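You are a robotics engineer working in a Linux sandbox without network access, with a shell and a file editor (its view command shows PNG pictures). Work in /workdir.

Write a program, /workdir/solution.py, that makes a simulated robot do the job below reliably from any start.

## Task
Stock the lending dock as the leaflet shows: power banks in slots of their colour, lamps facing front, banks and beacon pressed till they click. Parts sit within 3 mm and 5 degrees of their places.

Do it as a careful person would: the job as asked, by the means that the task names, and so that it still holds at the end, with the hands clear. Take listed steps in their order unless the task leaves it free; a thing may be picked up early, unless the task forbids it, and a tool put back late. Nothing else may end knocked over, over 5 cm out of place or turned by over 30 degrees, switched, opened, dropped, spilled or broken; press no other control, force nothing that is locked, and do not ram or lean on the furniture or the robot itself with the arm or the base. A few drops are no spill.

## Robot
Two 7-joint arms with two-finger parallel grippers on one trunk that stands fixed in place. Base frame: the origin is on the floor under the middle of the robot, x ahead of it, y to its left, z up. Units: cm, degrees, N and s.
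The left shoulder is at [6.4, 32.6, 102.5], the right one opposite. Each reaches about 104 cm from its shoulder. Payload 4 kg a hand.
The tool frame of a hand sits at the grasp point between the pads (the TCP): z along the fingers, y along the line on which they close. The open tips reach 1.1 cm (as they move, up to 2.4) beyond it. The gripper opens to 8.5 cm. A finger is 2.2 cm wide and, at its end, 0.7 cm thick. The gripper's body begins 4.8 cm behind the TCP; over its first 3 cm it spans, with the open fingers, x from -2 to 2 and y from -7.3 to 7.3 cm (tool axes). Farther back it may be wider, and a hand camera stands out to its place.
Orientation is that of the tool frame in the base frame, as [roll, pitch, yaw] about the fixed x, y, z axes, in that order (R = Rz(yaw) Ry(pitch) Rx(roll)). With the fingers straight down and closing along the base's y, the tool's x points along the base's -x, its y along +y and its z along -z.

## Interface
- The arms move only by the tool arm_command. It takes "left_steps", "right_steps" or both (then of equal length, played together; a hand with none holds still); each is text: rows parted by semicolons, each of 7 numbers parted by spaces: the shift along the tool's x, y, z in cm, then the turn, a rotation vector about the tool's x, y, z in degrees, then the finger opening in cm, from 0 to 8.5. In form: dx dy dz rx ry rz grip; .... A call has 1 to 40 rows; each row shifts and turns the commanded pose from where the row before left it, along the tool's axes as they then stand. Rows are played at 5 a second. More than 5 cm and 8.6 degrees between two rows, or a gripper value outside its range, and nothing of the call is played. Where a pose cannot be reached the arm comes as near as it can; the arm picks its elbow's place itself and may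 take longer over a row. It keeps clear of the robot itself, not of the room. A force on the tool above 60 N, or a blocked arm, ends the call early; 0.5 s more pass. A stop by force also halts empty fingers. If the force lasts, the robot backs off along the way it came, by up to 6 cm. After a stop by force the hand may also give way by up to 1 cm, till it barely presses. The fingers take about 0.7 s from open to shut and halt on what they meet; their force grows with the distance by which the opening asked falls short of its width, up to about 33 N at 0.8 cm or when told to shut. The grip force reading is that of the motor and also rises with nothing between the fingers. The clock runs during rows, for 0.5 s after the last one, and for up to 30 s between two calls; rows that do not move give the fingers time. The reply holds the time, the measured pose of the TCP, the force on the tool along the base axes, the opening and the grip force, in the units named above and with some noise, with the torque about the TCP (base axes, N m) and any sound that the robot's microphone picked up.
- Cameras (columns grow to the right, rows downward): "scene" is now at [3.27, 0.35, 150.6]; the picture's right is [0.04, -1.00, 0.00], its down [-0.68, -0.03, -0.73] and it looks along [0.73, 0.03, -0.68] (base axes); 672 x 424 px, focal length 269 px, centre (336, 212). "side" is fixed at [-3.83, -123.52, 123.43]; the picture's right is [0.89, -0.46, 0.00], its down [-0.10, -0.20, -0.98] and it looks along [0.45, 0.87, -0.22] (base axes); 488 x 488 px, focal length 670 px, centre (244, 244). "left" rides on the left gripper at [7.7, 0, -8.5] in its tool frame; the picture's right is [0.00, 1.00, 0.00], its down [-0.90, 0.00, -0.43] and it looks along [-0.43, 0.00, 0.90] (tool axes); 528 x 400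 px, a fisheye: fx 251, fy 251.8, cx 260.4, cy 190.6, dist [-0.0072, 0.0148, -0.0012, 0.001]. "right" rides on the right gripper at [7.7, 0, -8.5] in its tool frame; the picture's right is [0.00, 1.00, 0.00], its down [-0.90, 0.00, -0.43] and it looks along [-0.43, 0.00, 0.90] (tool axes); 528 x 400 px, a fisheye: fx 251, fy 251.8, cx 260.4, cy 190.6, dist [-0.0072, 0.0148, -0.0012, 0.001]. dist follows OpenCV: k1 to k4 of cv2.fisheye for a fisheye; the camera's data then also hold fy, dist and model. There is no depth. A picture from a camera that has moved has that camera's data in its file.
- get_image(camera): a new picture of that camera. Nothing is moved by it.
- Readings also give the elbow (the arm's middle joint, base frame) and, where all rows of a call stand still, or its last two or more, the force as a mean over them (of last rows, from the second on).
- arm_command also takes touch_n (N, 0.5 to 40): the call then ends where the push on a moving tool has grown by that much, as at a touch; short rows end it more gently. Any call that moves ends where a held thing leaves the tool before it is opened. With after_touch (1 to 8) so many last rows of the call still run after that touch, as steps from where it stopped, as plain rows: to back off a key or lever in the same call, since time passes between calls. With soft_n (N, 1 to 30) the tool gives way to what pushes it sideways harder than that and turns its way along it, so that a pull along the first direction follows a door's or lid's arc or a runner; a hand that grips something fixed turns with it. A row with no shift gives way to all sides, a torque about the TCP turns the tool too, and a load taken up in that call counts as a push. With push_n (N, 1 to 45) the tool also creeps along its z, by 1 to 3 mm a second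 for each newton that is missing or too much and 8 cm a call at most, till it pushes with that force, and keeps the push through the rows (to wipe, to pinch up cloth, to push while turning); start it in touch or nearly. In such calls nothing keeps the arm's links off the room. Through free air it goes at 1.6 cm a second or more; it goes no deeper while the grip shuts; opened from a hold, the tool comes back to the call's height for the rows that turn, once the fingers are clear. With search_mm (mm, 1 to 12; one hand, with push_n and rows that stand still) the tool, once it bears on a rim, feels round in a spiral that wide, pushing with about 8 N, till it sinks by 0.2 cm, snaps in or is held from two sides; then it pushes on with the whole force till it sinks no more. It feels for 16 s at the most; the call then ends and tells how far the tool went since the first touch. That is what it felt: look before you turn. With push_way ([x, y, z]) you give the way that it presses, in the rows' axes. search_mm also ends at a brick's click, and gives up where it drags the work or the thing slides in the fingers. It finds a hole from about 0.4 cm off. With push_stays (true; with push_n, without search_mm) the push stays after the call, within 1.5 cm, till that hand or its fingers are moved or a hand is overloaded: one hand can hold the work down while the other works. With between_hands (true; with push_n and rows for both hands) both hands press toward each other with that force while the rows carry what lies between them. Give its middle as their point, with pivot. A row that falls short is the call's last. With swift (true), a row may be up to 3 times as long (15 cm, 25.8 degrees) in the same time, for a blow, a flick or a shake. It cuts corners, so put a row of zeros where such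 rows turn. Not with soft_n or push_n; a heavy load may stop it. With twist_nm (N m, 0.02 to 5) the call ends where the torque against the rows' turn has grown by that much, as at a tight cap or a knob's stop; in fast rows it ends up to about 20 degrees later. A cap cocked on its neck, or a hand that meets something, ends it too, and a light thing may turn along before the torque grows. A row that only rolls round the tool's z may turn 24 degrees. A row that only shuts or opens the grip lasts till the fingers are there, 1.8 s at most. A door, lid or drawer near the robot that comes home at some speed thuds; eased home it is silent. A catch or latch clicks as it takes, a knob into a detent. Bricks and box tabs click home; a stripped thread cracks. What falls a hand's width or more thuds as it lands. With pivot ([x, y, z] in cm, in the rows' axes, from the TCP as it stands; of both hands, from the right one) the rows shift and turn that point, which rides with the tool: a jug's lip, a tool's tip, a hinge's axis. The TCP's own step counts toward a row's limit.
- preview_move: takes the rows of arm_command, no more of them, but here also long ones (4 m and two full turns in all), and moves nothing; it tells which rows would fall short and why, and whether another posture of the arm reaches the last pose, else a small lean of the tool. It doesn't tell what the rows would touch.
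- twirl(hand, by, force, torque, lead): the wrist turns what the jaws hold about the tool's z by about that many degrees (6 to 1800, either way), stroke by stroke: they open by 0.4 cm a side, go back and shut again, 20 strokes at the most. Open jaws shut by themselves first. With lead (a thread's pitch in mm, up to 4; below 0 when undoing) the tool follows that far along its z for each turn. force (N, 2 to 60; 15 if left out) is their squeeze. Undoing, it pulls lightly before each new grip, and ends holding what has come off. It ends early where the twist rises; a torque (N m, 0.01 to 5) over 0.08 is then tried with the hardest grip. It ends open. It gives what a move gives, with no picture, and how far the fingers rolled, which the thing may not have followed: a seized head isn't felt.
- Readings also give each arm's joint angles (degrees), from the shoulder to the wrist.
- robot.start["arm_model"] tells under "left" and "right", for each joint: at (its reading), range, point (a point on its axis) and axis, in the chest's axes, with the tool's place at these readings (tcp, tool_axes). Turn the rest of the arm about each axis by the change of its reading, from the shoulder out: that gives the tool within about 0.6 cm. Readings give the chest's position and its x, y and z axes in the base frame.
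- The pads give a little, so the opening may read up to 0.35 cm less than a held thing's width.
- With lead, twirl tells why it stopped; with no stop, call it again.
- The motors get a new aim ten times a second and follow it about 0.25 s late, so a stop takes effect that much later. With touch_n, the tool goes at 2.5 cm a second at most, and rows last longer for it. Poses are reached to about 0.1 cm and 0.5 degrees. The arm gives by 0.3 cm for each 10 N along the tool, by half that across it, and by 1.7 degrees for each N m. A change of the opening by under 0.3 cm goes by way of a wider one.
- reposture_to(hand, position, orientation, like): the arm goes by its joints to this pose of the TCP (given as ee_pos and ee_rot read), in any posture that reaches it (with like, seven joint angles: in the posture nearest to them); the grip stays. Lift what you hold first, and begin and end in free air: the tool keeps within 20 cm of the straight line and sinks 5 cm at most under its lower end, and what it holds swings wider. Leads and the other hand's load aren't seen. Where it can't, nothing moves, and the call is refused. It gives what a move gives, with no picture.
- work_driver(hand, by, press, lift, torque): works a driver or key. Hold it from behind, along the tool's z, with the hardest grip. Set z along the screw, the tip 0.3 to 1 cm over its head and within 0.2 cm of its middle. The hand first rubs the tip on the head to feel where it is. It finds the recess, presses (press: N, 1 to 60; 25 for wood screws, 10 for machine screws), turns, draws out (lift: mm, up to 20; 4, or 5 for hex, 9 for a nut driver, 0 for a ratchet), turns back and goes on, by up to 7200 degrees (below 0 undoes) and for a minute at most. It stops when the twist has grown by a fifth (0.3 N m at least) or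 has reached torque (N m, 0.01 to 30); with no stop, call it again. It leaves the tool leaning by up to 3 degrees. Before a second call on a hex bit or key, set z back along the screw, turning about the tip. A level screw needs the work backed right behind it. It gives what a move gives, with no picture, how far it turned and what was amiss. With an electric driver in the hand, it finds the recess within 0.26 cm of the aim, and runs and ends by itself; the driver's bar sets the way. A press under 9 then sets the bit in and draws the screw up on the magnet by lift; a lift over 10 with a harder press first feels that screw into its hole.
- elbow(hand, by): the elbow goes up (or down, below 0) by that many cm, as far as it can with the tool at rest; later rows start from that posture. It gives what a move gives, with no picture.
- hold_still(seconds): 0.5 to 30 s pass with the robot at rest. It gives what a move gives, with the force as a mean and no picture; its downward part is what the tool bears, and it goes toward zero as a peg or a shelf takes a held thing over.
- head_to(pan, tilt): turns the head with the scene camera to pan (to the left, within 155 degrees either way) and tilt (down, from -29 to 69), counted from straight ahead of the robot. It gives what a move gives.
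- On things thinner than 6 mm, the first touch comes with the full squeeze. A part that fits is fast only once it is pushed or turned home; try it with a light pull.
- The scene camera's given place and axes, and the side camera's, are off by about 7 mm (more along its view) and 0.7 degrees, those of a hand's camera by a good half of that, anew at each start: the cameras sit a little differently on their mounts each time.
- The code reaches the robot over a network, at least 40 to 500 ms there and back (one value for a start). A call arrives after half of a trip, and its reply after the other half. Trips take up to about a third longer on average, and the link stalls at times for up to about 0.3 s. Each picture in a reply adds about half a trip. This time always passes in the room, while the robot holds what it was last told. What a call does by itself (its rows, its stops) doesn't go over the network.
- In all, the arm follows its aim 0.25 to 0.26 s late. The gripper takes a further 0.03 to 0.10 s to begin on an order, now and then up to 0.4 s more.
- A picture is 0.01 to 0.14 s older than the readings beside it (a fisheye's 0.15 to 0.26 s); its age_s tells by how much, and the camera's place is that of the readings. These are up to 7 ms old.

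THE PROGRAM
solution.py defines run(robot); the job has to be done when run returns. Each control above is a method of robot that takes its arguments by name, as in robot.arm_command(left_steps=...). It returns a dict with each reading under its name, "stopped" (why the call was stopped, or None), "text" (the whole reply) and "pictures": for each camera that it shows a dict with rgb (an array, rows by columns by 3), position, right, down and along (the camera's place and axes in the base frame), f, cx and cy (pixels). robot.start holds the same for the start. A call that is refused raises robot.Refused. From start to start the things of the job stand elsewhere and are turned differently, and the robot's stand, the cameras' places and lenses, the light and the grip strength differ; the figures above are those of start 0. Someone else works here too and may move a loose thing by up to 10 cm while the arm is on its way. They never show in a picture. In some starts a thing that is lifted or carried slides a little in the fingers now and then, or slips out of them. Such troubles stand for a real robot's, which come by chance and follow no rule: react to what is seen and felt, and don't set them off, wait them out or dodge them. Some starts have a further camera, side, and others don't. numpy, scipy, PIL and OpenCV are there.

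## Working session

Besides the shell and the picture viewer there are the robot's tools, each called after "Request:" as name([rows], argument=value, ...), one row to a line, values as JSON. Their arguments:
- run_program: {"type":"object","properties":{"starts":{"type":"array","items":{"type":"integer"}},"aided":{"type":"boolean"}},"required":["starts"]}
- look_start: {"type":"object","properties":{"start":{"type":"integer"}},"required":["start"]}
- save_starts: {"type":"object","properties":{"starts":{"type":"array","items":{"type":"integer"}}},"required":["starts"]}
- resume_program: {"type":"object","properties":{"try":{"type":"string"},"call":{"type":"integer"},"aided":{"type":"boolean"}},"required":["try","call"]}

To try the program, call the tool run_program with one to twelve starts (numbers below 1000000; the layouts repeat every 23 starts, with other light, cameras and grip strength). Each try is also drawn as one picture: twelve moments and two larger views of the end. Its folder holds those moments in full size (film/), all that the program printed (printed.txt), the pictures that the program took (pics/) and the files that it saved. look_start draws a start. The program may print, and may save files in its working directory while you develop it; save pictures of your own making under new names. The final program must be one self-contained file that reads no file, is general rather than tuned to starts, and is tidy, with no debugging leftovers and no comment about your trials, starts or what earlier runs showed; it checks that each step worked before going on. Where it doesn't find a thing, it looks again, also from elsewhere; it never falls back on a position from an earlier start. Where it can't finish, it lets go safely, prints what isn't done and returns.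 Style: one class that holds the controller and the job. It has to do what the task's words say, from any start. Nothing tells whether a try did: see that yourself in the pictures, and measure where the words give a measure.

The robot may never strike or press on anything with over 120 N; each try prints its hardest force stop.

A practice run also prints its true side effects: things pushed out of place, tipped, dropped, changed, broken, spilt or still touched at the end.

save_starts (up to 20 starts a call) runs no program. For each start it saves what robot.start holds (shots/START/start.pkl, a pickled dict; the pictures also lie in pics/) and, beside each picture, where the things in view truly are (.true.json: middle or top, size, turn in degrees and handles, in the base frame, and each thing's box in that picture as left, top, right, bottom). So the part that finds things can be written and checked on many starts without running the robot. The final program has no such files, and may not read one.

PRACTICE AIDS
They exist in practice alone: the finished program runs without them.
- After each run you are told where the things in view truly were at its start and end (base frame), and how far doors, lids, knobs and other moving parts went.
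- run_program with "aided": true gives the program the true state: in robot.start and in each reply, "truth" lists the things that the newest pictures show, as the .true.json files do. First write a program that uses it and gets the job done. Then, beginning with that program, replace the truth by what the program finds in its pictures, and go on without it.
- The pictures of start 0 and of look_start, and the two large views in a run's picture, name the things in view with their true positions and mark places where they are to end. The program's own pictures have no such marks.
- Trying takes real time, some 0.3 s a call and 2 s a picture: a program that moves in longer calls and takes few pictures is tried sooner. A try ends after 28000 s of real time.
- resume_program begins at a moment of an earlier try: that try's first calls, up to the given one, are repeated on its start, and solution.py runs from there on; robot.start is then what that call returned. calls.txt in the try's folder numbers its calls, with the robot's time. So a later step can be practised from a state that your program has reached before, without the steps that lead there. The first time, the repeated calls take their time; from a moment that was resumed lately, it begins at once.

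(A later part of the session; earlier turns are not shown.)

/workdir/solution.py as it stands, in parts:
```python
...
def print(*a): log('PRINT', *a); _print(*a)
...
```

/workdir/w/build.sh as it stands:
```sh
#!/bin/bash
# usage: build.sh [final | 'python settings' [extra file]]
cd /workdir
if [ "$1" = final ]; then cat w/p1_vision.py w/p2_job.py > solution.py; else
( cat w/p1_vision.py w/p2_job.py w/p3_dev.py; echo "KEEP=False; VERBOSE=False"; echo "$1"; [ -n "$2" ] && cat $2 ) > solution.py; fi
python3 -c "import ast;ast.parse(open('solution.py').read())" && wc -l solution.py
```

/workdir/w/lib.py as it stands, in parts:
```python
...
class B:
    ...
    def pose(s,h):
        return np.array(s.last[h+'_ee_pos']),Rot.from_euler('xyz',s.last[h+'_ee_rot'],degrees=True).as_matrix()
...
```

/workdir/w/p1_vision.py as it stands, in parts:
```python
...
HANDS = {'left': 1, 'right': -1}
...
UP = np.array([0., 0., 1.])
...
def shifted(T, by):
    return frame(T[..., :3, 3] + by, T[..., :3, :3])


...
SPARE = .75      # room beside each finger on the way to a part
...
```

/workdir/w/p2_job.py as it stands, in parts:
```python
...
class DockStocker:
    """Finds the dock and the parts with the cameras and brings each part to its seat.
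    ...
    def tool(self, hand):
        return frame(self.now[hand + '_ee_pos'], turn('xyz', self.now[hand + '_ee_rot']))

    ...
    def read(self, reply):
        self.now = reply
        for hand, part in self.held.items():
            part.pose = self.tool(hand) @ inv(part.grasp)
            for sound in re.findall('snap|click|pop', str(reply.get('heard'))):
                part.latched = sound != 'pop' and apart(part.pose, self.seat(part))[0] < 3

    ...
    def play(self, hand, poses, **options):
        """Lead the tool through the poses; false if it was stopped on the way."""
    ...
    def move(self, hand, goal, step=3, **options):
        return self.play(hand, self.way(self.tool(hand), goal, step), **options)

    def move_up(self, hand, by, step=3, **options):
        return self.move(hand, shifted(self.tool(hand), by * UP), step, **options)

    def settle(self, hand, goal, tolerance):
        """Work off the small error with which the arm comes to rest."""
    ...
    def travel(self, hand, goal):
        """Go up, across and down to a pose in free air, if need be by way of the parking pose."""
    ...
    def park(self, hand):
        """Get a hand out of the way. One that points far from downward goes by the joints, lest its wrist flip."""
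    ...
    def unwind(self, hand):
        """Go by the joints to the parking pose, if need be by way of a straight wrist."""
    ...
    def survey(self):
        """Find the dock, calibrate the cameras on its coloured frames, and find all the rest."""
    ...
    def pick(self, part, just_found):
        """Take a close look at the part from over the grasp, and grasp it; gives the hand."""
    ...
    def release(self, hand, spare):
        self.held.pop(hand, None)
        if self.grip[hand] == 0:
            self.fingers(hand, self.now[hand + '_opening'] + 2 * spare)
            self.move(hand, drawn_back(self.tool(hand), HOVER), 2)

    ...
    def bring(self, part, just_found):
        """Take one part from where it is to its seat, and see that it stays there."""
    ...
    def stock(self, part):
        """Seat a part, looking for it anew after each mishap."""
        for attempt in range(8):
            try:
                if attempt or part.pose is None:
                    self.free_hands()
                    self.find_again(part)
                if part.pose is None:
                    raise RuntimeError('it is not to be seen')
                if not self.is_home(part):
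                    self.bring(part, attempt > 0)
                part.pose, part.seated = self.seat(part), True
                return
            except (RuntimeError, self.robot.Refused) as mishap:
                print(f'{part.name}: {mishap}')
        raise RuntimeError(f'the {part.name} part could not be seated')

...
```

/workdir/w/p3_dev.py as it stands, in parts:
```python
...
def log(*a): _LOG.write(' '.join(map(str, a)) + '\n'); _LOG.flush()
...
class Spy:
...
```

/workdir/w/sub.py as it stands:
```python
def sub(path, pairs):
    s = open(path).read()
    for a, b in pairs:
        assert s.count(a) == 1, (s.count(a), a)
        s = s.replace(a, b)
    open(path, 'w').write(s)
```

```bash
cd /workdir; awk '/DROPPING sign/{f=1} f' runs/035_start9/log.txt | grep -v "^   pic" | grep -vE "unwind" | sed 's/  */ /g' | cut -c1-190 | head -48; echo; grep -B12 -A6 "no free way" runs/035_start2/log.txt | grep -v "^   pic" | sed 's/  */ /g' | cut -c1-190
```

```text
DROPPING sign 0.25 [ 72.12 10.77 89.95 0.11 0.07 -16.25]
PRINT sign: it is not in the fingers
 942.6 search(0.9s) sign [ 64.25 20.3 80.31 -67.95 -31.25 27.23] [ 1. 1. -1. -1.] err [-4.75 -2. 4.31] yaw 100.4 tilt 73.9/110 [-1.0/0.0 0.88/0.81]
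 972.6 search(3.7s) sign [ 68.99 22.28 75.87 -83.96 82.6 59.82] [-1. -1. 1. 1.] err [-0.01 -0.02 -0.13] yaw 180.0 tilt 109.1/110 [-0.99/0.0 0.86/0.72]
 972.6 search(3.5s) sign [ 68.99 22.28 75.87 -83.96 82.6 59.82] [-1. -1. 1. 1.] err [-0.01 -0.02 -0.13] yaw 180.0 tilt 109.1/110 [-0.99/0.0 0.86/0.72]
 972.6 plan_pick(5.1s) sign left at [-2.04 0. -3.94] z [ 0.98 0. -0.17] cam [-0.17 0. -0.98] w 6.0 0.75
 990.5 confirm(0.0s) sign True 0.9 [-1. -1. 1. 1.] err [-0.06 0.11 -0.17] yaw -179.9 tilt 109.3/110
PRINT sign: the fingers did not get it
1003.3 search(0.6s) sign [ 67.94 22.22 74.66 -70.02 -67.38 -66.37] [ 0. 0. -0. -0.] err [-1.06 -0.68 0.36] yaw 0.9 tilt 89.9/90 [-1.0/0.0 0.9/0.99]
1032.5 search(3.8s) sign [ 69.03 22.88 74.21 -67.54 -67.42 -69.26] [ 0. 0. -0. -0.] err [ 0.03 -0.02 -0.09] yaw 0.7 tilt 87.8/90 [-0.99/0.0 0.83/0.72]
1032.5 search(4.0s) sign [ 69.03 22.88 74.21 -67.54 -67.42 -69.26] [ 0. 0. -0. -0.] err [ 0.03 -0.02 -0.09] yaw 0.7 tilt 87.8/90 [-0.99/0.0 0.83/0.72]
1032.5 plan_pick(7.5s) sign left at [1.55 4.6 1.15] z [-1. -0. 0.] cam [-0. 1. 0.] w 7.7 0.35
1053.9 confirm(0.1s) sign True 0.83 [ 0. 0. -0. -0.] err [-0.03 0.24 -0.12] yaw -0.3 tilt 88.3/90
PRINT sign: the fingers did not get it
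1068.5 search(0.9s) sign [ 66.38 23.91 77.19 -74.81 -67.92 -64.06] [-0. -0. 0. 0.] err [-3.12 -1.49 2.89] yaw 1.3 tilt 93.8/90 [-1.0/0.0 0.92/0.89]
1098.3 search(3.9s) sign [ 69.58 25.38 74.19 -68.83 -66.84 -70.88] [ 0. 0. -0. -0.] err [ 0.08 -0.02 -0.11] yaw 0.8 tilt 87.9/90 [-0.99/0.0 0.83/0.72]
1098.3 search(3.9s) sign [ 69.58 25.38 74.19 -68.83 -66.84 -70.88] [ 0. 0. -0. -0.] err [ 0.08 -0.02 -0.11] yaw 0.8 tilt 87.9/90 [-0.99/0.0 0.83/0.72]
1098.3 plan_pick(7.9s) sign left at [ 1.55 -4.6 1.15] z [-1. -0. 0.] cam [-0. 1. 0.] w 7.7 0.35
1119.1 confirm(0.1s) sign True 0.82 [ 0. 0. -0. -0.] err [ 0.04 0.02 -0.21] yaw 0.2 tilt 87.8/90
 ! 567 1126.3 left ['stopped in row 4 (left hand): the held thing left the tool; the commanded pose is now the '] [64.89, 26.42, 78.49] [-0.7, 0.5, 0.9] 0.01
PRINT sign: it is not in the fingers
1134.9 search(0.9s) sign [ 65.49 23.94 78.21 -80.49 -68.59 -64.87] [-0. -0. 0. 0.] err [-4.11 -1.76 3.91] yaw 1.2 tilt 97.7/90 [-1.0/0.0 0.92/0.85]
1163.7 search(3.9s) sign [ 69.66 25.71 74.18 -71.85 -64.76 -73.79] [ 0. 0. -0. -0.] err [ 0.06 0.01 -0.12] yaw 0.7 tilt 87.9/90 [-0.99/0.0 0.84/0.72]
1163.7 search(3.8s) sign [ 69.66 25.71 74.18 -71.85 -64.76 -73.79] [ 0. 0. -0. -0.] err [ 0.06 0.01 -0.12] yaw 0.7 tilt 87.9/90 [-0.99/0.0 0.84/0.72]
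1163.7 plan_pick(6.6s) sign left at [ 1.55 -4.6 1.15] z [-1. -0. 0.] cam [-0. 1. 0.] w 7.7 0.35
1183.2 confirm(0.0s) sign True 0.83 [ 0. 0. -0. -0.] err [ 0.01 0.03 -0.18] yaw 0.3 tilt 88.2/90
PRINT sign: the fingers did not get it
1199.0 search(0.9s) sign [ 66.64 26.08 77.54 -79.33 -65.77 -67.66] [-0. -0. 0. 0.] err [-3.76 -1.82 3.24] yaw 0.8 tilt 94.7/90 [-1.0/0.0 0.9/0.89]
1231.7 search(3.6s) sign [ 70.41 27.84 74.15 -62.55 70.74 65.28] [ 0. 0. -0. -0.] err [ 0.01 -0.06 -0.15] yaw -179.9 tilt 87.7/90 [-0.99/0.0 0.84/0.71]
1231.7 search(3.7s) sign [ 70.41 27.84 74.15 -62.55 70.74 65.28] [ 0. 0. -0. -0.] err [ 0.01 -0.06 -0.15] yaw -179.9 tilt 87.7/90 [-0.99/0.0 0.84/0.71]
1231.7 plan_pick(5.3s) sign left at [-1.54 4.74 1.15] z [ 1. -0.09 0. ] cam [-0.09 -1. 0. ] w 7.7 0.75
1249.1 confirm(0.1s) sign True 0.84 [ 0. 0. -0. -0.] err [-0.06 -0.06 -0.15] yaw -180.0 tilt 88.1/90
1256.5 plan_passing(0.7s) at [ 0. -2.4 3.92] z [ 0. 0. -1.] cam [ 0. -1. -0.] w 0.6 meet [ 42.52 -8. 103.98 43.27 42.69 -73.56]
1270.4 measure_hold(0.9s) 2 views slid 0.12 share 0.81 G [-1.55 4.61 1.17] [ 0. 0. -0. -0.] err [ 0.1 -0.01 -0.21] yaw -179.3 tilt 56.4/58
1310.9 measure_hold(0.2s) 2 views slid 0.06 share 0.88 G [-0.04 -2.35 3.94] [ 0. 0. -0. -0.] err [ 0.07 0.05 -0.13] yaw -179.9 tilt 0.3/0
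1310.9 line_up(1.6s) dock [ 60.5 -10.01 77.54 -0. -0. -0.03]
 ! 659 1316.7 right ['stopped in row 6 (right hand): the force on the tool changed by as much as was asked; the '] [66.49, -10.34, 88.05] [-0.4, -0.6, -0.1] 0.58
1316.7 insert(0.0s) True click False off [ 0.01 0.04 -0.13] F [-0.4, -0.6, -0.1]
1319.5 confirm(0.1s) sign True 0.81 [ 0. 0. -0. -0.] err [-0.03 0.24 0.02] yaw 180.0 tilt 0.2/0
PRINT The dock is stocked.
END 1336.8 cpu 277.655015787

 526.4 plan_passing(0.5s) at [0.03 0. 4.02] z [ 0.17 0. -0.98] cam [-0.98 0. -0.17] w 6.0 meet [ 62.55 8. 95.95 -53.95 -14.56 -7.35]
 543.9 measure_hold(0.1s) 2 views slid 0.07 share 0.89 G [ 0.02 -1.73 -3.78] [23. 7. -3. -3.] err [-0.02 0.13 0.01] yaw -0.5 tilt 55.9/56
 558.2 unwind(0.0s) right [-18.0, 9.6, -4.5, 97.2, 0.8, 73.0, -76.4]
 PREVIEW left hand would fall short: row 10, 11 (row 10: joint 7 at its end (1 is at the shoulder); short by 0.9 cm and 4.0 degrees; another posture of the arm reaches the last pose)
 558.2 route(0.2s) DROPP NO ROUTE left from [ 61.92 11.3 98.25 3.69 139.05 -73.09] to [ 65.37 -3.01 92.56 0.12 170. -0.01]
 REFUSED reposture_to it found no way there; nothing moved
 REFUSED reposture_to it found no way there; nothing moved
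 559.7 unwind(0.0s) left [7.4, 34.2, 16.9, 100.9, -83.4, 65.4, -117.8]
 PREVIEW left hand would fall short: row 10, 11, 12 (row 10: joint 7 at its end (1 is at the shoulder); short by 0.9 cm and 4.0 degrees; another posture of the arm reaches the last pose)
 559.7 route(0.2s) DROPP NO ROUTE left from [ 61.84 11.3 99.9 3.69 139.05 -73.09] to [ 65.37 -3.01 92.56 0.12 170. -0.01]
PRINT yellow: the left hand finds no free way
 ! 253 568.0 left ['stopped in row 8 (left hand): the force on the tool changed by as much as was asked; the c'] [44.56, 28.87, 81.88] [0.6, -0.5, 1.8] 5.99
 584.4 unwind(0.0s) left [-32.1, 11.0, -21.5, 96.4, 4.1, 73.5, 99.9]
 584.4 search(0.6s) yellow [ 37.38 25.05 77.78 -41.07 109.66 -121.42] [ 0. -1. -0. -1.] err [-1.12 -0.75 2.98] yaw -170.2 tilt 87.4/90 [-0.83/0.15 0.95/0.88]
```

```bash
cd /workdir; python3 - <<'E'
exec(open('w/sub.py').read())
sub('w/p2_job.py', [('''        for attempt in range(8):
            try:''','''        for attempt in range(10):
            try:''')])
E
w/build.sh final; awk 'length>120 {print FNR": "length}' solution.py; grep -nE "open\(|pickle|truth|print\(|DEVELOP|log\(" solution.py; python3 -m pyflakes solution.py 2>&1 | head; python3 -c "import solution; print('imports')"; md5sum solution.py; cp solution.py w/final_036.py
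```

```text
1338 solution.py
1318:                print(f'{part.name}: {mishap}')
1330:            print(f'Stopped: {mishap}')
1334:        print('Not in the dock: ' + ', '.join(undone) if undone else 'The dock is stocked.')
python3.13: No module named pyflakes
imports
88cf70f379bf989155dec818f0e9d227  solution.py
```

Request:
run_program(starts=[4600,4601,4602,4603,4604,4605,4606,4607,4608,4609,4610,4611])

```text
start 4600: the program ran to its end; ended at 486 s after 244 calls; force stops 0; side effects: none; picture: runs/036_start4600/film.png
truly, at the start (base frame, cm): dock sign middle [72.3, 32.5, 80.3], turned -97.0 degrees; red power bank middle [72.2, -20.8, 80.2], turned -83.0 degrees; teal power bank middle [66.5, 33.2, 80.2], turned -97.0 degrees; yellow power bank middle [55.1, 34.6, 80.2], turned 83.0 degrees; yellow power bank middle [77.8, -20.1, 80.2], turned -83.0 degrees; red power bank middle [60.8, 33.9, 80.2], turned -97.0 degrees; teal power bank middle [66.5, -21.5, 80.2], turned 97.0 degrees; ready beacon middle [60.6, -22.2, 78.5], turned -83.0 degrees; returns rack middle [69.3, -21.1, 75.6], turned -83.0 degrees; lending dock middle [65.5, 5.0, 77.5], turned -90.0 degrees; returns rack middle [63.6, 33.6, 75.6], turned -97.0 degrees
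truly, at the end (base frame, cm): dock sign middle [71.5, 7.0, 84.2], turned -90.0 degrees; red power bank middle [65.7, 5.0, 80.8], turned -89.0 degrees; teal power bank middle [60.3, 5.0, 80.8], turned -90.0 degrees; yellow power bank middle [65.7, 13.0, 80.8], turned -90.0 degrees; yellow power bank middle [60.3, -3.0, 80.8], turned -90.0 degrees; red power bank middle [60.3, 13.0, 80.8], turned -90.0 degrees; teal power bank middle [65.7, -3.0, 80.8], turned -90.0 degrees; ready beacon middle [71.3, -4.5, 82.3], turned -91.0 degrees; returns rack middle [63.6, 33.6, 75.6], turned -97.0 degrees; returns rack middle [69.3, -21.1, 75.6], turned -83.0 degrees
The dock is stocked.

start 4601: the program ran to its end; ended at 503 s after 266 calls; force stops 0; side effects: none; picture: runs/036_start4601/film.png
truly, at the start (base frame, cm): dock sign middle [64.6, 16.1, 80.3], turned -108.0 degrees; red power bank middle [57.7, -36.4, 80.2], turned -96.0 degrees; teal power bank middle [59.0, 17.9, 80.2], turned -108.0 degrees; yellow power bank middle [48.1, 21.4, 80.2], turned 72.0 degrees; yellow power bank middle [63.3, -37.0, 80.2], turned -96.0 degrees; red power bank middle [53.5, 19.7, 80.2], turned -108.0 degrees; teal power bank middle [52.0, -35.8, 80.2], turned 84.0 degrees; ready beacon middle [46.1, -35.2, 78.5], turned -96.0 degrees; returns rack middle [56.2, 18.8, 75.6], turned -108.0 degrees; returns rack middle [54.8, -36.1, 75.6], turned -96.0 degrees; lending dock middle [60.5, -10.0, 77.5], turned -90.0 degrees
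truly, at the end (base frame, cm): dock sign middle [66.5, -8.0, 84.2], turned -90.0 degrees; red power bank middle [60.7, -10.0, 80.8], turned -90.0 degrees; teal power bank middle [55.3, -10.0, 80.8], turned -90.0 degrees; yellow power bank middle [60.7, -2.0, 80.8], turned -90.0 degrees; yellow power bank middle [55.3, -18.0, 80.8], turned -91.0 degrees; red power bank middle [55.3, -2.0, 80.8], turned -90.0 degrees; teal power bank middle [60.7, -18.0, 80.8], turned -90.0 degrees; ready beacon middle [66.3, -19.5, 82.3], turned -90.0 degrees; returns rack middle [54.8, -36.1, 75.6], turned -96.0 degrees; returns rack middle [56.2, 18.8, 75.6], turned -108.0 degrees
red: it is not in the fingers
The dock is stocked.

start 4602: the program ran to its end; ended at 484 s after 248 calls; force stops 0; side effects: none; picture: runs/036_start4602/film.png
truly, at the start (base frame, cm): dock sign middle [77.1, 35.6, 80.3], turned -66.0 degrees; red power bank middle [65.2, -20.3, 80.2], turned -86.0 degrees; teal power bank middle [71.7, 33.2, 80.2], turned -66.0 degrees; yellow power bank middle [61.3, 28.6, 80.2], turned 114.0 degrees; yellow power bank middle [70.8, -19.9, 80.2], turned -86.0 degrees; red power bank middle [66.5, 30.9, 80.2], turned -66.0 degrees; teal power bank middle [59.5, -20.6, 80.2], turned 94.0 degrees; ready beacon middle [53.5, -21.0, 78.5], turned -86.0 degrees; returns rack middle [62.3, -20.4, 75.6], turned -86.0 degrees; returns rack middle [69.0, 32.0, 75.6], turned -66.0 degrees; lending dock middle [70.5, 5.0, 77.5], turned -90.0 degrees
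truly, at the end (base frame, cm): dock sign middle [76.5, 7.0, 84.2], turned -90.0 degrees; red power bank middle [70.7, 5.0, 80.8], turned -90.0 degrees; teal power bank middle [65.3, 5.0, 80.8], turned -90.0 degrees; yellow power bank middle [70.7, 13.0, 80.8], turned -90.0 degrees; yellow power bank middle [65.3, -3.0, 80.8], turned -90.0 degrees; red power bank middle [65.3, 13.0, 80.8], turned -90.0 degrees; teal power bank middle [70.7, -3.0, 80.8], turned -90.0 degrees; ready beacon middle [76.3, -4.5, 82.3], turned -92.0 degrees; returns rack middle [69.0, 32.0, 75.6], turned -66.0 degrees; returns rack middle [62.3, -20.4, 75.6], turned -86.0 degrees
The dock is stocked.

start 4603: the program ran to its end; ended at 484 s after 253 calls; force stops 0; side effects: none; picture: runs/036_start4603/film.png
truly, at the start (base frame, cm): dock sign middle [71.2, 26.3, 80.3], turned -98.0 degrees; red power bank middle [59.5, -23.9, 80.2], turned -106.0 degrees; teal power bank middle [65.3, 27.1, 80.2], turned -98.0 degrees; yellow power bank middle [54.0, 28.6, 80.2], turned 82.0 degrees; yellow power bank middle [64.8, -25.5, 80.2], turned -106.0 degrees; red power bank middle [59.7, 27.9, 80.2], turned -98.0 degrees; teal power bank middle [54.0, -22.3, 80.2], turned 74.0 degrees; ready beacon middle [48.3, -20.6, 78.5], turned -106.0 degrees; returns rack middle [56.7, -23.1, 75.6], turned -106.0 degrees; lending dock middle [60.5, 0.0, 77.5], turned -90.0 degrees; returns rack middle [62.5, 27.5, 75.6], turned -98.0 degrees
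truly, at the end (base frame, cm): dock sign middle [66.5, 2.1, 84.2], turned -90.0 degrees; red power bank middle [60.7, 0.0, 80.8], turned -90.0 degrees; teal power bank middle [55.3, 0.0, 80.8], turned -90.0 degrees; yellow power bank middle [60.7, 8.0, 80.8], turned -90.0 degrees; yellow power bank middle [55.3, -8.0, 80.8], turned -91.0 degrees; red power bank middle [55.3, 8.0, 80.8], turned -90.0 degrees; teal power bank middle [60.7, -8.0, 80.8], turned -90.0 degrees; ready beacon middle [66.3, -9.5, 82.3], turned -91.0 degrees; returns rack middle [56.7, -23.1, 75.6], turned -106.0 degrees; returns rack middle [62.5, 27.5, 75.6], turned -98.0 degrees
The dock is stocked.

start 4604: the program ran to its end; ended at 502 s after 266 calls; force stops 0; side effects: none; picture: runs/036_start4604/film.png
truly, at the start (base frame, cm): dock sign middle [65.4, 36.3, 80.3], turned -112.0 degrees; red power bank middle [62.7, -15.2, 80.2], turned -89.0 degrees; teal power bank middle [59.9, 38.5, 80.2], turned -112.0 degrees; yellow power bank middle [49.4, 42.7, 80.2], turned 68.0 degrees; yellow power bank middle [68.3, -15.1, 80.2], turned -89.0 degrees; red power bank middle [54.7, 40.6, 80.2], turned -112.0 degrees; teal power bank middle [57.0, -15.3, 80.2], turned 91.0 degrees; ready beacon middle [51.0, -15.3, 78.5], turned -89.0 degrees; returns rack middle [59.8, -15.2, 75.6], turned -89.0 degrees; lending dock middle [55.5, 10.0, 77.5], turned -90.0 degrees; returns rack middle [57.2, 39.5, 75.6], turned -112.0 degrees; leaflet middle [88.2, 6.4, 87.3], turned -75.0 degrees
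truly, at the end (base frame, cm): dock sign middle [61.5, 11.9, 84.2], turned -90.0 degrees; red power bank middle [55.7, 10.0, 80.8], turned -90.0 degrees; teal power bank middle [50.3, 10.0, 80.8], turned -90.0 degrees; yellow power bank middle [55.7, 18.0, 80.8], turned -89.0 degrees; yellow power bank middle [50.3, 2.0, 80.8], turned -90.0 degrees; red power bank middle [50.3, 18.0, 80.8], turned -90.0 degrees; teal power bank middle [55.7, 2.0, 80.8], turned -90.0 degrees; ready beacon middle [61.3, 0.5, 82.3], turned -92.0 degrees; returns rack middle [57.2, 39.5, 75.6], turned -112.0 degrees; returns rack middle [59.8, -15.2, 75.6], turned -89.0 degrees; lending dock middle [55.5, 10.0, 77.5], turned -90.0 degrees
The dock is stocked.

start 4605: the program ran to its end; ended at 536 s after 262 calls; force stops 0; side effects: none; picture: runs/036_start4605/film.png
truly, at the start (base frame, cm): dock sign middle [63.2, 22.5, 80.3], turned -67.0 degrees; red power bank middle [60.8, -33.0, 80.2], turned -98.0 degrees; teal power bank middle [57.7, 20.2, 80.2], turned -67.0 degrees; yellow power bank middle [47.2, 15.8, 80.2], turned 113.0 degrees; yellow power bank middle [66.3, -33.8, 80.2], turned -98.0 degrees; red power bank middle [52.5, 18.0, 80.2], turned -67.0 degrees; teal power bank middle [55.1, -32.1, 80.2], turned 82.0 degrees; ready beacon middle [49.2, -31.3, 78.5], turned -98.0 degrees; returns rack middle [55.1, 19.1, 75.6], turned -67.0 degrees; lending dock middle [60.5, -10.0, 77.5], turned -90.0 degrees; returns rack middle [57.9, -32.5, 75.6], turned -98.0 degrees
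truly, at the end (base frame, cm): dock sign middle [66.5, -8.1, 84.2], turned -90.0 degrees; red power bank middle [60.7, -10.0, 80.8], turned -90.0 degrees; teal power bank middle [55.3, -10.0, 80.8], turned -90.0 degrees; yellow power bank middle [60.7, -2.0, 80.8], turned -90.0 degrees; yellow power bank middle [55.3, -18.0, 80.8], turned -90.0 degrees; red power bank middle [55.3, -2.0, 80.8], turned -90.0 degrees; teal power bank middle [60.7, -18.0, 80.8], turned -90.0 degrees; ready beacon middle [66.3, -19.5, 82.3], turned -96.0 degrees; returns rack middle [57.9, -32.5, 75.6], turned -98.0 degrees; returns rack middle [55.1, 19.1, 75.6], turned -67.0 degrees
The dock is stocked.

start 4606: the program ran to its end; ended at 495 s after 245 calls; force stops 0; side effects: none; picture: runs/036_start4606/film.png
truly, at the start (base frame, cm): dock sign middle [67.9, 21.1, 80.3], turned -64.0 degrees; red power bank middle [63.6, -34.1, 80.2], turned -68.0 degrees; teal power bank middle [62.6, 18.5, 80.2], turned -64.0 degrees; yellow power bank middle [52.4, 13.5, 80.2], turned 116.0 degrees; yellow power bank middle [68.8, -32.0, 80.2], turned -68.0 degrees; red power bank middle [57.5, 16.0, 80.2], turned -64.0 degrees; teal power bank middle [58.3, -36.2, 80.2], turned 112.0 degrees; ready beacon middle [52.8, -38.4, 78.5], turned -68.0 degrees; returns rack middle [60.9, -35.2, 75.6], turned -68.0 degrees; lending dock middle [70.5, -10.0, 77.5], turned -90.0 degrees
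truly, at the end (base frame, cm): dock sign middle [76.7, -8.0, 84.2], turned -90.0 degrees; red power bank middle [70.7, -10.0, 80.8], turned -90.0 degrees; teal power bank middle [65.3, -10.0, 80.8], turned -90.0 degrees; yellow power bank middle [70.7, -2.0, 80.8], turned -90.0 degrees; yellow power bank middle [65.3, -18.0, 80.8], turned -90.0 degrees; red power bank middle [65.3, -2.0, 80.8], turned -90.0 degrees; teal power bank middle [70.7, -18.0, 80.8], turned -90.0 degrees; ready beacon middle [76.3, -19.5, 82.3], turned -90.0 degrees; returns rack middle [60.9, -35.2, 75.6], turned -68.0 degrees; returns rack middle [60.0, 17.2, 75.6], turned -64.0 degrees
The dock is stocked.

start 4607: the program ran to its end; ended at 482 s after 248 calls; force stops 0; side effects: none; picture: runs/036_start4607/film.png
truly, at the start (base frame, cm): dock sign middle [69.9, 32.2, 80.3], turned -71.0 degrees; red power bank middle [59.9, -25.1, 80.2], turned -105.0 degrees; teal power bank middle [64.3, 30.3, 80.2], turned -71.0 degrees; yellow power bank middle [53.5, 26.6, 80.2], turned 109.0 degrees; yellow power bank middle [65.3, -26.5, 80.2], turned -105.0 degrees; red power bank middle [58.9, 28.5, 80.2], turned -71.0 degrees; teal power bank middle [54.4, -23.6, 80.2], turned 75.0 degrees; ready beacon middle [48.6, -22.1, 78.5], turned -105.0 degrees; returns rack middle [57.1, -24.3, 75.6], turned -105.0 degrees; returns rack middle [61.6, 29.4, 75.6], turned -71.0 degrees; lending dock middle [60.5, 0.0, 77.5], turned -90.0 degrees
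truly, at the end (base frame, cm): dock sign middle [66.5, 2.0, 84.2], turned -90.0 degrees; red power bank middle [60.7, 0.0, 80.8], turned -90.0 degrees; teal power bank middle [55.3, 0.0, 80.8], turned -90.0 degrees; yellow power bank middle [60.7, 8.0, 80.8], turned -90.0 degrees; yellow power bank middle [55.3, -8.0, 80.8], turned -90.0 degrees; red power bank middle [55.3, 8.0, 80.8], turned -90.0 degrees; teal power bank middle [60.7, -8.0, 80.8], turned -90.0 degrees; ready beacon middle [66.3, -9.5, 82.3], turned -90.0 degrees; returns rack middle [57.1, -24.3, 75.6], turned -105.0 degrees; returns rack middle [61.6, 29.4, 75.6], turned -71.0 degrees
The dock is stocked.

start 4608: the program ran to its end; ended at 593 s after 313 calls; force stops 0; side effects: none; picture: runs/036_start4608/film.png
truly, at the start (base frame, cm): dock sign middle [62.2, 32.1, 80.3], turned -57.0 degrees; red power bank middle [56.8, -25.1, 80.2], turned -74.0 degrees; teal power bank middle [57.2, 28.9, 80.2], turned -57.0 degrees; yellow power bank middle [47.6, 22.7, 80.2], turned 123.0 degrees; yellow power bank middle [62.2, -23.6, 80.2], turned -74.0 degrees; red power bank middle [52.4, 25.8, 80.2], turned -57.0 degrees; teal power bank middle [51.3, -26.6, 80.2], turned 106.0 degrees; ready beacon middle [45.5, -28.2, 78.5], turned -74.0 degrees; returns rack middle [54.8, 27.3, 75.6], turned -57.0 degrees; lending dock middle [55.5, 0.0, 77.5], turned -90.0 degrees; returns rack middle [54.0, -25.9, 75.6], turned -74.0 degrees
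truly, at the end (base frame, cm): dock sign middle [61.5, 1.9, 84.2], turned -90.0 degrees; red power bank middle [55.7, 0.0, 80.8], turned -90.0 degrees; teal power bank middle [50.3, 0.0, 80.8], turned -90.0 degrees; yellow power bank middle [55.7, 8.0, 80.8], turned -90.0 degrees; yellow power bank middle [50.3, -8.0, 80.8], turned -90.0 degrees; red power bank middle [50.3, 8.0, 80.8], turned -90.0 degrees; teal power bank middle [55.7, -8.0, 80.8], turned -90.0 degrees; ready beacon middle [61.3, -9.5, 82.3], turned -90.0 degrees; returns rack middle [54.8, 27.3, 75.6], turned -57.0 degrees; returns rack middle [54.0, -25.9, 75.6], turned -74.0 degrees
The dock is stocked.

start 4609: the program ran to its end; ended at 478 s after 244 calls; force stops 0; side effects: none; picture: runs/036_start4609/film.png
truly, at the start (base frame, cm): dock sign middle [72.2, 11.0, 80.3], turned -107.0 degrees; red power bank middle [63.1, -34.0, 80.2], turned -103.0 degrees; teal power bank middle [66.6, 12.7, 80.2], turned -107.0 degrees; yellow power bank middle [55.7, 16.0, 80.2], turned 73.0 degrees; yellow power bank middle [68.6, -35.2, 80.2], turned -103.0 degrees; red power bank middle [61.1, 14.3, 80.2], turned -107.0 degrees; teal power bank middle [57.6, -32.7, 80.2], turned 77.0 degrees; ready beacon middle [51.8, -31.3, 78.5], turned -103.0 degrees; returns rack middle [60.3, -33.3, 75.6], turned -103.0 degrees; returns rack middle [63.8, 13.5, 75.6], turned -107.0 degrees; lending dock middle [60.5, -10.0, 77.5], turned -90.0 degrees
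truly, at the end (base frame, cm): dock sign middle [66.3, -8.0, 84.2], turned -90.0 degrees; red power bank middle [60.7, -10.0, 80.8], turned -90.0 degrees; teal power bank middle [55.3, -10.0, 80.8], turned -90.0 degrees; yellow power bank middle [60.7, -2.0, 80.8], turned -90.0 degrees; yellow power bank middle [55.3, -18.0, 80.8], turned -90.0 degrees; red power bank middle [55.3, -2.0, 80.8], turned -90.0 degrees; teal power bank middle [60.7, -18.0, 80.8], turned -90.0 degrees; ready beacon middle [66.3, -19.5, 82.3], turned -90.0 degrees; returns rack middle [60.3, -33.3, 75.6], turned -103.0 degrees
The dock is stocked.

start 4610: the program ran to its end; ended at 502 s after 251 calls; force stops 0; side effects: none; picture: runs/036_start4610/film.png
truly, at the start (base frame, cm): dock sign middle [59.6, 25.1, 80.3], turned -99.0 degrees; red power bank middle [64.4, -25.8, 80.2], turned -69.0 degrees; teal power bank middle [53.8, 26.0, 80.2], turned -99.0 degrees; yellow power bank middle [42.5, 27.8, 80.2], turned 81.0 degrees; yellow power bank middle [69.6, -23.8, 80.2], turned -69.0 degrees; red power bank middle [48.1, 26.9, 80.2], turned -99.0 degrees; teal power bank middle [59.1, -27.9, 80.2], turned 111.0 degrees; ready beacon middle [53.5, -30.1, 78.5], turned -69.0 degrees; returns rack middle [50.9, 26.5, 75.6], turned -99.0 degrees; lending dock middle [55.5, 0.0, 77.5], turned -90.0 degrees
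truly, at the end (base frame, cm): dock sign middle [61.5, 1.9, 84.2], turned -90.0 degrees; red power bank middle [55.7, 0.0, 80.8], turned -90.0 degrees; teal power bank middle [50.3, 0.0, 80.8], turned -90.0 degrees; yellow power bank middle [55.7, 8.0, 80.8], turned -90.0 degrees; yellow power bank middle [50.3, -8.0, 80.8], turned -90.0 degrees; red power bank middle [50.3, 8.0, 80.8], turned -90.0 degrees; teal power bank middle [55.7, -8.0, 80.8], turned -90.0 degrees; ready beacon middle [61.3, -9.5, 82.3], turned -99.0 degrees; returns rack middle [50.9, 26.5, 75.6], turned -99.0 degrees; returns rack middle [61.7, -26.9, 75.6], turned -69.0 degrees
The dock is stocked.

start 4611: the program ran to its end; ended at 471 s after 253 calls; force stops 0; side effects: none; picture: runs/036_start4611/film.png
truly, at the start (base frame, cm): dock sign middle [65.3, 14.5, 80.3], turned -90.0 degrees; red power bank middle [60.6, -33.3, 80.2], turned -92.0 degrees; teal power bank middle [59.4, 14.5, 80.2], turned -90.0 degrees; yellow power bank middle [48.0, 14.6, 80.2], turned 90.0 degrees; yellow power bank middle [66.2, -33.5, 80.2], turned -92.0 degrees; red power bank middle [53.7, 14.6, 80.2], turned -90.0 degrees; teal power bank middle [54.9, -33.1, 80.2], turned 88.0 degrees; ready beacon middle [48.9, -32.8, 78.5], turned -92.0 degrees; returns rack middle [56.5, 14.6, 75.6], turned -90.0 degrees; lending dock middle [55.5, -10.0, 77.5], turned -90.0 degrees; returns rack middle [57.7, -33.2, 75.6], turned -92.0 degrees
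truly, at the end (base frame, cm): dock sign middle [61.5, -8.1, 84.2], turned -90.0 degrees; red power bank middle [55.7, -10.0, 80.8], turned -90.0 degrees; teal power bank middle [50.3, -10.0, 80.8], turned -91.0 degrees; yellow power bank middle [55.7, -2.0, 80.8], turned -90.0 degrees; yellow power bank middle [50.3, -18.0, 80.8], turned -90.0 degrees; red power bank middle [50.3, -2.0, 80.8], turned -90.0 degrees; teal power bank middle [55.7, -18.0, 80.8], turned -90.0 degrees; ready beacon middle [61.3, -19.5, 82.3], turned -90.0 degrees; returns rack middle [57.7, -33.2, 75.6], turned -92.0 degrees; returns rack middle [56.5, 14.6, 75.6], turned -90.0 degrees; lending dock middle [55.5, -10.0, 77.5], turned -90.0 degrees
The dock is stocked.
```

```bash
cd /workdir; ls runs/036_start4610; n=$(wc -l < runs/036_start4610/calls.txt); sed -n "$((n-72)),$((n-28))p" runs/036_start4610/calls.txt | cut -c1-150; for r in 019_start207 026_start215 026_start218 026_start251; do echo == $r; grep -E "rack|beacon" runs/$r/log.txt | sed 's/  */ /g' | cut -c1-130; awk '/plan_pick.* beacon/{f=1} /plan_pick.* sign/{f=0} f' runs/$r/log.txt | grep -E "measure|!|insert" | sed 's/  */ /g' | cut -c1-150; done
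```

```text
calls.txt
film
film.png
pics
printed.txt
solution.py
179 360.3 s arm_command
180 364.2 s arm_command
181 364.4 s get_image
182 366.4 s arm_command
183 367.2 s arm_command
184 368.1 s arm_command
185 368.9 s arm_command
186 369.8 s arm_command
187 371.5 s arm_command
188 375.1 s arm_command
189 376.1 s arm_command
190 378.0 s arm_command
191 378.1 s get_image
192 379.5 s preview_move
193 383.6 s arm_command
194 384.0 s preview_move
195 388.9 s arm_command
196 389.0 s get_image
197 390.3 s arm_command
198 392.8 s arm_command
199 394.0 s arm_command
200 396.4 s arm_command
201 396.7 s preview_move
202 400.2 s arm_command
203 404.0 s arm_command
204 404.2 s get_image
205 405.0 s preview_move
206 414.2 s arm_command
207 415.6 s arm_command
208 416.5 s arm_command
209 416.7 s get_image
210 417.9 s hold_still
211 418.1 s get_image
212 419.9 s arm_command
213 420.7 s arm_command
214 422.4 s arm_command
215 424.1 s arm_command
216 425.2 s arm_command
217 427.0 s arm_command
218 427.2 s get_image
219 428.5 s arm_command
220 436.8 s reposture_to
221 437.7 s preview_move
222 441.8 s arm_command
223 442.1 s preview_move
== 019_start207
 103.7 search(3.6s) rack [ 69.5 -21.21 75.58 0. 0. 7.02] [ 2. 2. -2. -2.] [0.37/0 0.58/0.97]
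 103.7 search(4.1s) rack [63.58 33.71 75.58 0. 0. -6.75] [ 2. 2. -2. -2.] [0.5/0.97]
 103.7 search(4.3s) beacon [ 60.58 -22.21 78.4 0. 0. 7.02] [ 2. 2. -2. -2.] [0.83/0.91]
 448.2 plan_pick(0.9s) beacon right at [-0.06 0. 1.76] z [ 0.17 0. -0.98] cam [0.98 0. 0.17] w 2.5
 459.7 confirm(0.0s) beacon True 0.92 [ 2. 2. -2. -2.] 
 500.2 confirm(0.0s) beacon True 0.92 [ 2. 2. -2. -2.] 
 487.5 measure_hold(0.2s) 2 views slid 0.05 share 0.85 G [-0.05 0.03 1.72] [ 2. 2. -2. -2.] 
 ! 232 493.9 right ['stopped in row 5 (right hand): the force on the tool changed by as much as was asked; the '] [71.14, -4.49, 85.28] [-0.5, 0.2, -0
 ! 233 496.8 right ['the right tool went since the first touch: [0.05, -0.05, -0.07]', 'heard: snap', 'stopped in row 2 (right hand): it sank and bear
 496.8 insert(0.0s) True click True off [-0.03 -0.06 0.17] F [0.6, 0.0, 0.7]
== 026_start215
 100.1 search(3.0s) rack [ 54.2 -25.92 75.59 0. 0. 15.92] [ 2. 2. -2. -2.] [0.47/0 0.55/0.97]
 100.1 search(3.0s) rack [54.83 27.45 75.59 0. 0. 33.18] [ 2. 2. -2. -2.] [0.36/0.97]
 100.1 search(3.2s) beacon [ 45.49 -28.27 78.45 -0. 0. 15.92] [ 2. 2. -2. -2.] [0.8/0.91]
 100.1 search(3.3s) rack [54.61 27.27 75.59 0. 0. 34.26] [ 2. 2. -2. -2.] [0.86/0.95]
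 411.5 plan_pick(0.6s) beacon right at [0. 0. 2.26] z [-0. 0. -1.] cam [ 1. 0. -0.] w 2.5
 422.8 confirm(0.0s) beacon True 0.97 [ 2. 2. -2. -2.] 
 467.6 confirm(0.0s) beacon True 0.95 [ 2. 2. -2. -2.] 
 451.8 measure_hold(0.1s) 2 views slid 0.06 share 0.84 G [ 0.05 -0.01 2.26] [ 2. 2. -2. -2.] 
 ! 216 464.3 right ['heard: snap', 'stopped in row 5 (right hand): the force on the tool changed by as much as was asked; the '] [61.22, -9.51, 84.65]
 464.3 insert(0.0s) True click True off [-0.03 -0.01 0.09] F [-0.5, -0.4, 0.1]
== 026_start218
 88.7 search(3.2s) rack [ 57.8 -33.39 75.6 0. 0. -2.71] [ 2. 2. -2. -2.] [0.47/0 0.53/0.97]
 88.7 search(2.9s) rack [56.5 14.7 75.6 0. 0. 0.06] [ 2. 2. -2. -2.] [0.48/0.97]
 88.7 search(3.2s) beacon [ 48.87 -32.84 78.35 0. 0. -2.71] [ 2. 2. -2. -2.] [0.82/0.93]
 88.7 search(3.1s) rack [56.61 14.71 75.6 0. 0. -0.6 ] [ 2. 2. -2. -2.] [0.9/0.94]
 356.5 plan_pick(1.0s) beacon right at [0. 0. 1.76] z [-0. 0. -1.] cam [ 1. 0. -0.] w 2.5
 367.3 confirm(0.0s) beacon True 0.97 [ 2. 2. -2. -2.] 
 407.6 confirm(0.0s) beacon True 0.95 [ 2. 2. -2. -2.] 
 397.4 measure_hold(0.1s) 2 views slid 0.14 share 0.83 G [0.03 0.02 1.63] [ 2. 2. -2. -2.] 
 ! 222 404.9 right ['heard: snap', 'stopped in row 4 (right hand): the force on the tool changed by as much as was asked; the '] [61.14, -19.53, 84.37
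 404.9 insert(0.0s) True click True off [-0.09 -0.02 0.39] F [-3.4, -1.4, 2.2]
== 026_start251
 96.1 search(2.7s) rack [ 69.22 -37.22 75.6 0. 0. 29.98] [ 2. 2. -2. -2.] [0.05/0 0.52/0.98]
 96.1 search(2.9s) rack [63.66 16.35 75.6 0. 0. 28.34] [ 2. 2. -2. -2.] [0.38/0.98]
 96.1 search(2.8s) beacon [ 61.42 -41.65 78.41 -0. 0. 29.98] [ 2. 2. -2. -2.] [0.77/0.85]
 96.1 search(3.1s) rack [63.71 16.23 75.6 0. 0. 27.01] [ 2. 2. -2. -2.] [0.86/0.98]
 423.2 plan_pick(2.8s) beacon right at [-0.06 0. 1.76] z [ 0.17 0. -0.98] cam [0.98 0. 0.17] w 2.5
 437.6 confirm(0.0s) beacon True 0.92 [ 2. 2. -2. -2.] 
 481.7 confirm(0.0s) beacon True 0.9 [ 2. 2. -2. -2.] 
 464.8 measure_hold(0.2s) 2 views slid 0.08 share 0.86 G [-0. 0.05 1.76] [ 2. 2. -2. -2.] 
 ! 247 473.1 right ['stopped in row 4 (right hand): the force on the tool changed by as much as was asked; the '] [76.21, -19.41, 85.46] [-0.5, -1.1, 
 ! 248 478.8 right ['the right tool went since the first touch: [0.0, -0.13, -1.29]', 'heard: snap', 'stopped in row 2 (right hand): it sank and bears
 478.8 insert(0.0s) True click True off [-0.06 -0.12 0.1 ] F [0.6, -0.4, 0.0]
```

```bash
cd /workdir; cat > solution.py <<'E'
def run(robot):
    s = robot.start
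    print('hand', s['right_ee_pos'], s['right_ee_rot'], s['right_opening'], s['right_wrist_force'], s['right_wrist_torque'], s.get('heard'), s.get('stopped'))
    for c in ('scene', 'right'):
        print([(t['centre'], t['yaw'], t['tilt']) for t in robot.get_image(camera=c)['truth'] if 'beacon' in t['name']])
E
```

```text
(no output)
```

Request:
resume_program(try="036_start4610", call=211, aided=true)

```text
start 4610: the program ran to its end; ended at 413 s after 2 calls; force stops 0; side effects: none; picture: runs/037_start4610/film.png
truly, at the start (base frame, cm): dock sign middle [59.6, 25.1, 80.3], turned -99.0 degrees; red power bank middle [64.4, -25.8, 80.2], turned -69.0 degrees; teal power bank middle [53.8, 26.0, 80.2], turned -99.0 degrees; yellow power bank middle [42.5, 27.8, 80.2], turned 81.0 degrees; yellow power bank middle [69.6, -23.8, 80.2], turned -69.0 degrees; red power bank middle [48.1, 26.9, 80.2], turned -99.0 degrees; teal power bank middle [59.1, -27.9, 80.2], turned 111.0 degrees; ready beacon middle [53.5, -30.1, 78.5], turned -69.0 degrees; returns rack middle [50.9, 26.5, 75.6], turned -99.0 degrees; lending dock middle [55.5, 0.0, 77.5], turned -90.0 degrees
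truly, at the end (base frame, cm): dock sign middle [59.6, 25.1, 80.3], turned -99.0 degrees; red power bank middle [55.7, 0.0, 80.8], turned -90.0 degrees; teal power bank middle [50.3, 0.0, 80.8], turned -90.0 degrees; yellow power bank middle [55.7, 8.0, 80.8], turned -90.0 degrees; yellow power bank middle [50.3, -8.0, 80.8], turned -90.0 degrees; red power bank middle [50.3, 8.0, 80.8], turned -90.0 degrees; teal power bank middle [55.7, -8.0, 80.8], turned -90.0 degrees; ready beacon middle [53.5, -30.1, 78.5], turned -69.0 degrees; lending dock middle [55.5, 0.0, 77.5], turned -90.0 degrees; returns rack middle [61.7, -26.9, 75.6], turned -69.0 degrees; leaflet middle [87.4, -10.1, 87.3], turned -87.0 degrees; returns rack middle [50.9, 26.5, 75.6], turned -99.0 degrees
hand [61.14, -9.56, 92.89] [179.8, 0.6, 0.1] 0.0 [0.7, 0.0, 1.1] [-0.01, -0.03, -0.01] None None
[([53.5, -30.1, 78.5], -69.0, 0)]
[([53.5, -30.1, 78.5], -69.0, 0)]
```

```bash
cd /workdir; cp w/final_036.py solution.py; for f in x_beacon x_beacon2 x_yaw x_latch; do echo "#### $f"; cat w/$f.py | cut -c1-170; done; head -c 1500 runs/027_start*/printed.txt | cut -c1-160 | head -50
```

```text
#### x_beacon
# harness: the whole job, with the beacon's true turn whenever it changes
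_get = Spy.__getattr__
_last = [None]
def _ga(s, name):
    f = _get(s, name)
    def call(**kw):
        r = f(**kw)
        if name != 'preview_move':
            t = [t for t in r.get('truth', []) if 'beacon' in t['name']]
            who = [fr.name for fr in traceback.extract_stack() if fr.name in ('close_on', 'insert', 'press_home', 'release', 'carry', 'line_up', 'pick', 'settle', 'finger
            h = 'left' if 'left_steps' in kw else 'right'
            if t and (t[0]['centre'], t[0]['yaw']) != _last[0]:
                _last[0] = t[0]['centre'], t[0]['yaw']
                log('B', s.calls, r.get('clock'), name, '/'.join(who), t[0]['centre'], t[0]['yaw'], t[0]['tilt'], h, r.get(h + '_ee_rot'), r.get(h + '_opening'))
        return r
    return call
Spy.__getattr__ = _ga
#### x_beacon2
# harness: does the beacon turn when it is pinched at various angles?
def _run(self):
    for hand in HANDS:
        self.unwind(hand); self.park(hand)
    self.read(self.robot.head_to(pan=0, tilt=50)); self.look('scene')
    T = lambda: [t for t in self.now['truth'] if 'beacon' in t['name']][0]
    hand = 'right'; self.play(hand, [self.tool(hand)]); t = T(); place = np.array(t['centre'], float)
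    self.grip[hand] = 4
    at = lambda yaw: frame(place + 1.76 * UP, turn('z', yaw + 90 + 180) @ DOWN)
    self.move(hand, shifted(at(t['yaw']), 20 * UP)); self.move(hand, shifted(at(t['yaw']), 6 * UP)); self.look(hand)
    for off in (0, 0, 2, 4, 6, 8, 10, 12, 14, 16, 18, 20, 22, 0, -2, -4, 0, 0):
        y0 = T()['yaw']; goal = at(y0 + off)
        self.move(hand, goal, 2); self.settle(hand, goal, .05); self.fingers(hand, 0); y1 = T()['yaw']; o1 = self.now[hand + '_opening']
        self.move_up(hand, 4, 1.5); y2 = T()['yaw']
        self.move(hand, shifted(self.tool(hand), (-8, 0, 3))); self.move(hand, shifted(goal, 4 * UP)); self.read(self.robot.hold_still(seconds=8)); y3 = T()['yaw']; o3 = 
        self.settle(hand, shifted(goal, 4 * UP), .05); self.move(hand, shifted(goal, .1 * UP), 1, touch_n=5); y4 = T()['yaw']
        self.fingers(hand, 4); self.play(hand, [self.tool(hand)] * 3); y5 = T()['yaw']
        log('K', off, y0, y1, y2, y3, y4, y5, o1, o3, round(z3, 2), T()['centre'], T()['tilt'])
        if T()['tilt'] > 10 or T()['centre'][2] > place[2] + .3: break
    self.move_up(hand, 10)
DockStocker.run = _run
#### x_yaw

def _run(self):
    for hand in HANDS:
        self.unwind(hand); self.park(hand)
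    self.survey()
    part = self.parts[6]; hand = self.pick(part, False); last = 0
    for yaw in YAWS:
        part.grasp = frame(R=turn('z', yaw - last)) @ part.grasp; last = yaw
        seat = self.line_up(hand, part, self.seat(part), False)
        ok = self.insert(hand, part, seat)
        log('YAW', yaw, ok, P6(self.tool(hand)), self.now[hand + '_wrist_torque'])
        if ok: break
    self.release(hand, RELEASE); self.look(hand); self.park(hand)
DockStocker.run = _run
#### x_latch

def _run(self):
    for hand in HANDS:
        self.unwind(hand); self.park(hand)
    self.survey()
    for part in (self.parts[1], self.parts[6]):
        hand = self.carry(self.pick(part, False), part)
        for pull in (5, 8, 12):
            self.move_up(hand, .3); f0 = self.now[hand + '_wrist_force'][2]; h0 = self.height(part)
            ok = self.move_up(hand, 3, 1, touch_n=pull)
            log('PULL', part.name, pull, ok, 'from', round(h0, 2), f0, 'to', round(self.height(part), 2), self.now[hand + '_wrist_force'], self.now.get('heard'))
            if ok or self.height(part) > .8: break
            self.move_up(hand, -self.height(part))
        part.latched = False
        log('PRESS AGAIN', self.press_home(hand, part), round(self.height(part), 2))
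        self.release(hand, RELEASE); part.pose, part.grasp = self.seat(part), None
        part.latched = False
        self.bring(part, True); log('UNHEARD LATCH', part.latched); self.park(hand)
DockStocker.run = _run
==> runs/027_start207/printed.txt <==

==> runs/027_start215/printed.txt <==

==> runs/027_start218/printed.txt <==

==> runs/027_start251/printed.txt <==
Traceback (most recent call last):
  File "solution.py", line 1376, in run
    try: job.run()
         ~~~~~~~^^
  File "solution.py", line 1404, in _run
    self.free_hands()
    ~~~~~~~~~~~~~~~^^
  File "solution.py", line 1239, in free_hands
    self.park(hand)
    ~~~~~~~~~^^^^^^
  File "solution.py", line 739, in park
    self.travel(hand, self.parking(hand))
    ~~~~~~~~~~~^^^^^^^^^^^^^^^^^^^^^^^^^^
  File "solution.py", line 1346, in g
    t = time.process_time(); r = f(self, *a, **k); m = after(self, r, *a)
                                 ~^^^^^^^^^^^^^^^
  File "solution.py", line 730, in travel
    raise RuntimeError(f'the {hand} hand was stopped on its way')
RuntimeError: the left hand was stopped on its way
```

```bash
cd /workdir; cat > w/x_cycle.py <<'E'

_get = Spy.__getattr__
_last = [None]
def _ga(s, name):
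    f = _get(s, name)
    def call(**kw):
        r = f(**kw)
        if name not in ('preview_move', 'get_image') and s.job is not None:
            t = [t for t in r.get('truth', []) if 'beacon' in t['name']]
            who = [fr.name for fr in traceback.extract_stack() if fr.name in ('close_on', 'insert', 'press_home', 'release', 'carry', 'line_up', 'pick', 'settle', 'fingers', 'travel', 'back')]
            if t and 'right_steps' in kw:
                log('B', s.calls, '/'.join(who), t[0]['centre'], t[0]['yaw'], t[0]['tilt'], r['right_ee_pos'], r['right_ee_rot'], r['right_opening'], r['right_wrist_force'], r.get('heard'), 'search' if 'search_mm' in kw else '')
        return r
    return call
Spy.__getattr__ = _ga
def back(self, part, home):
    hand = self.pick(part, True); self.move_up(hand, 4, 1.5, touch_n=30); part.latched = False
    self.travel(hand, shifted(home, 6 * UP) @ part.grasp); self.settle(hand, shifted(home, 6 * UP) @ part.grasp, .05)
    self.move(hand, shifted(home, .1 * UP) @ part.grasp, 1, touch_n=4)
    if part.pose[2, 3] > home[2, 3] + .5:
        self.play(hand, [self.tool(hand)] * 2, push_n=6, search_mm=6, push_way=(-self.tool(hand)[2, :3]).tolist())
    self.release(hand, SPARE); part.pose, part.grasp = home, None; self.park('left')
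def _run(self):
    for hand in HANDS:
        self.unwind(hand); self.park(hand)
    self.survey()
    part = self.parts[6]; home = part.pose
    try:
        for k in range(CYCLES):
            log('CYCLE', k); self.bring(part, False); log('SEATED', k); back(self, part, home); self.park('right')
    except RuntimeError as e: print(k, e)
DockStocker.run = _run
E
w/build.sh "KEEP=False; VERBOSE=False; CYCLES=12" w/x_cycle.py
```

```text
1448 solution.py
```

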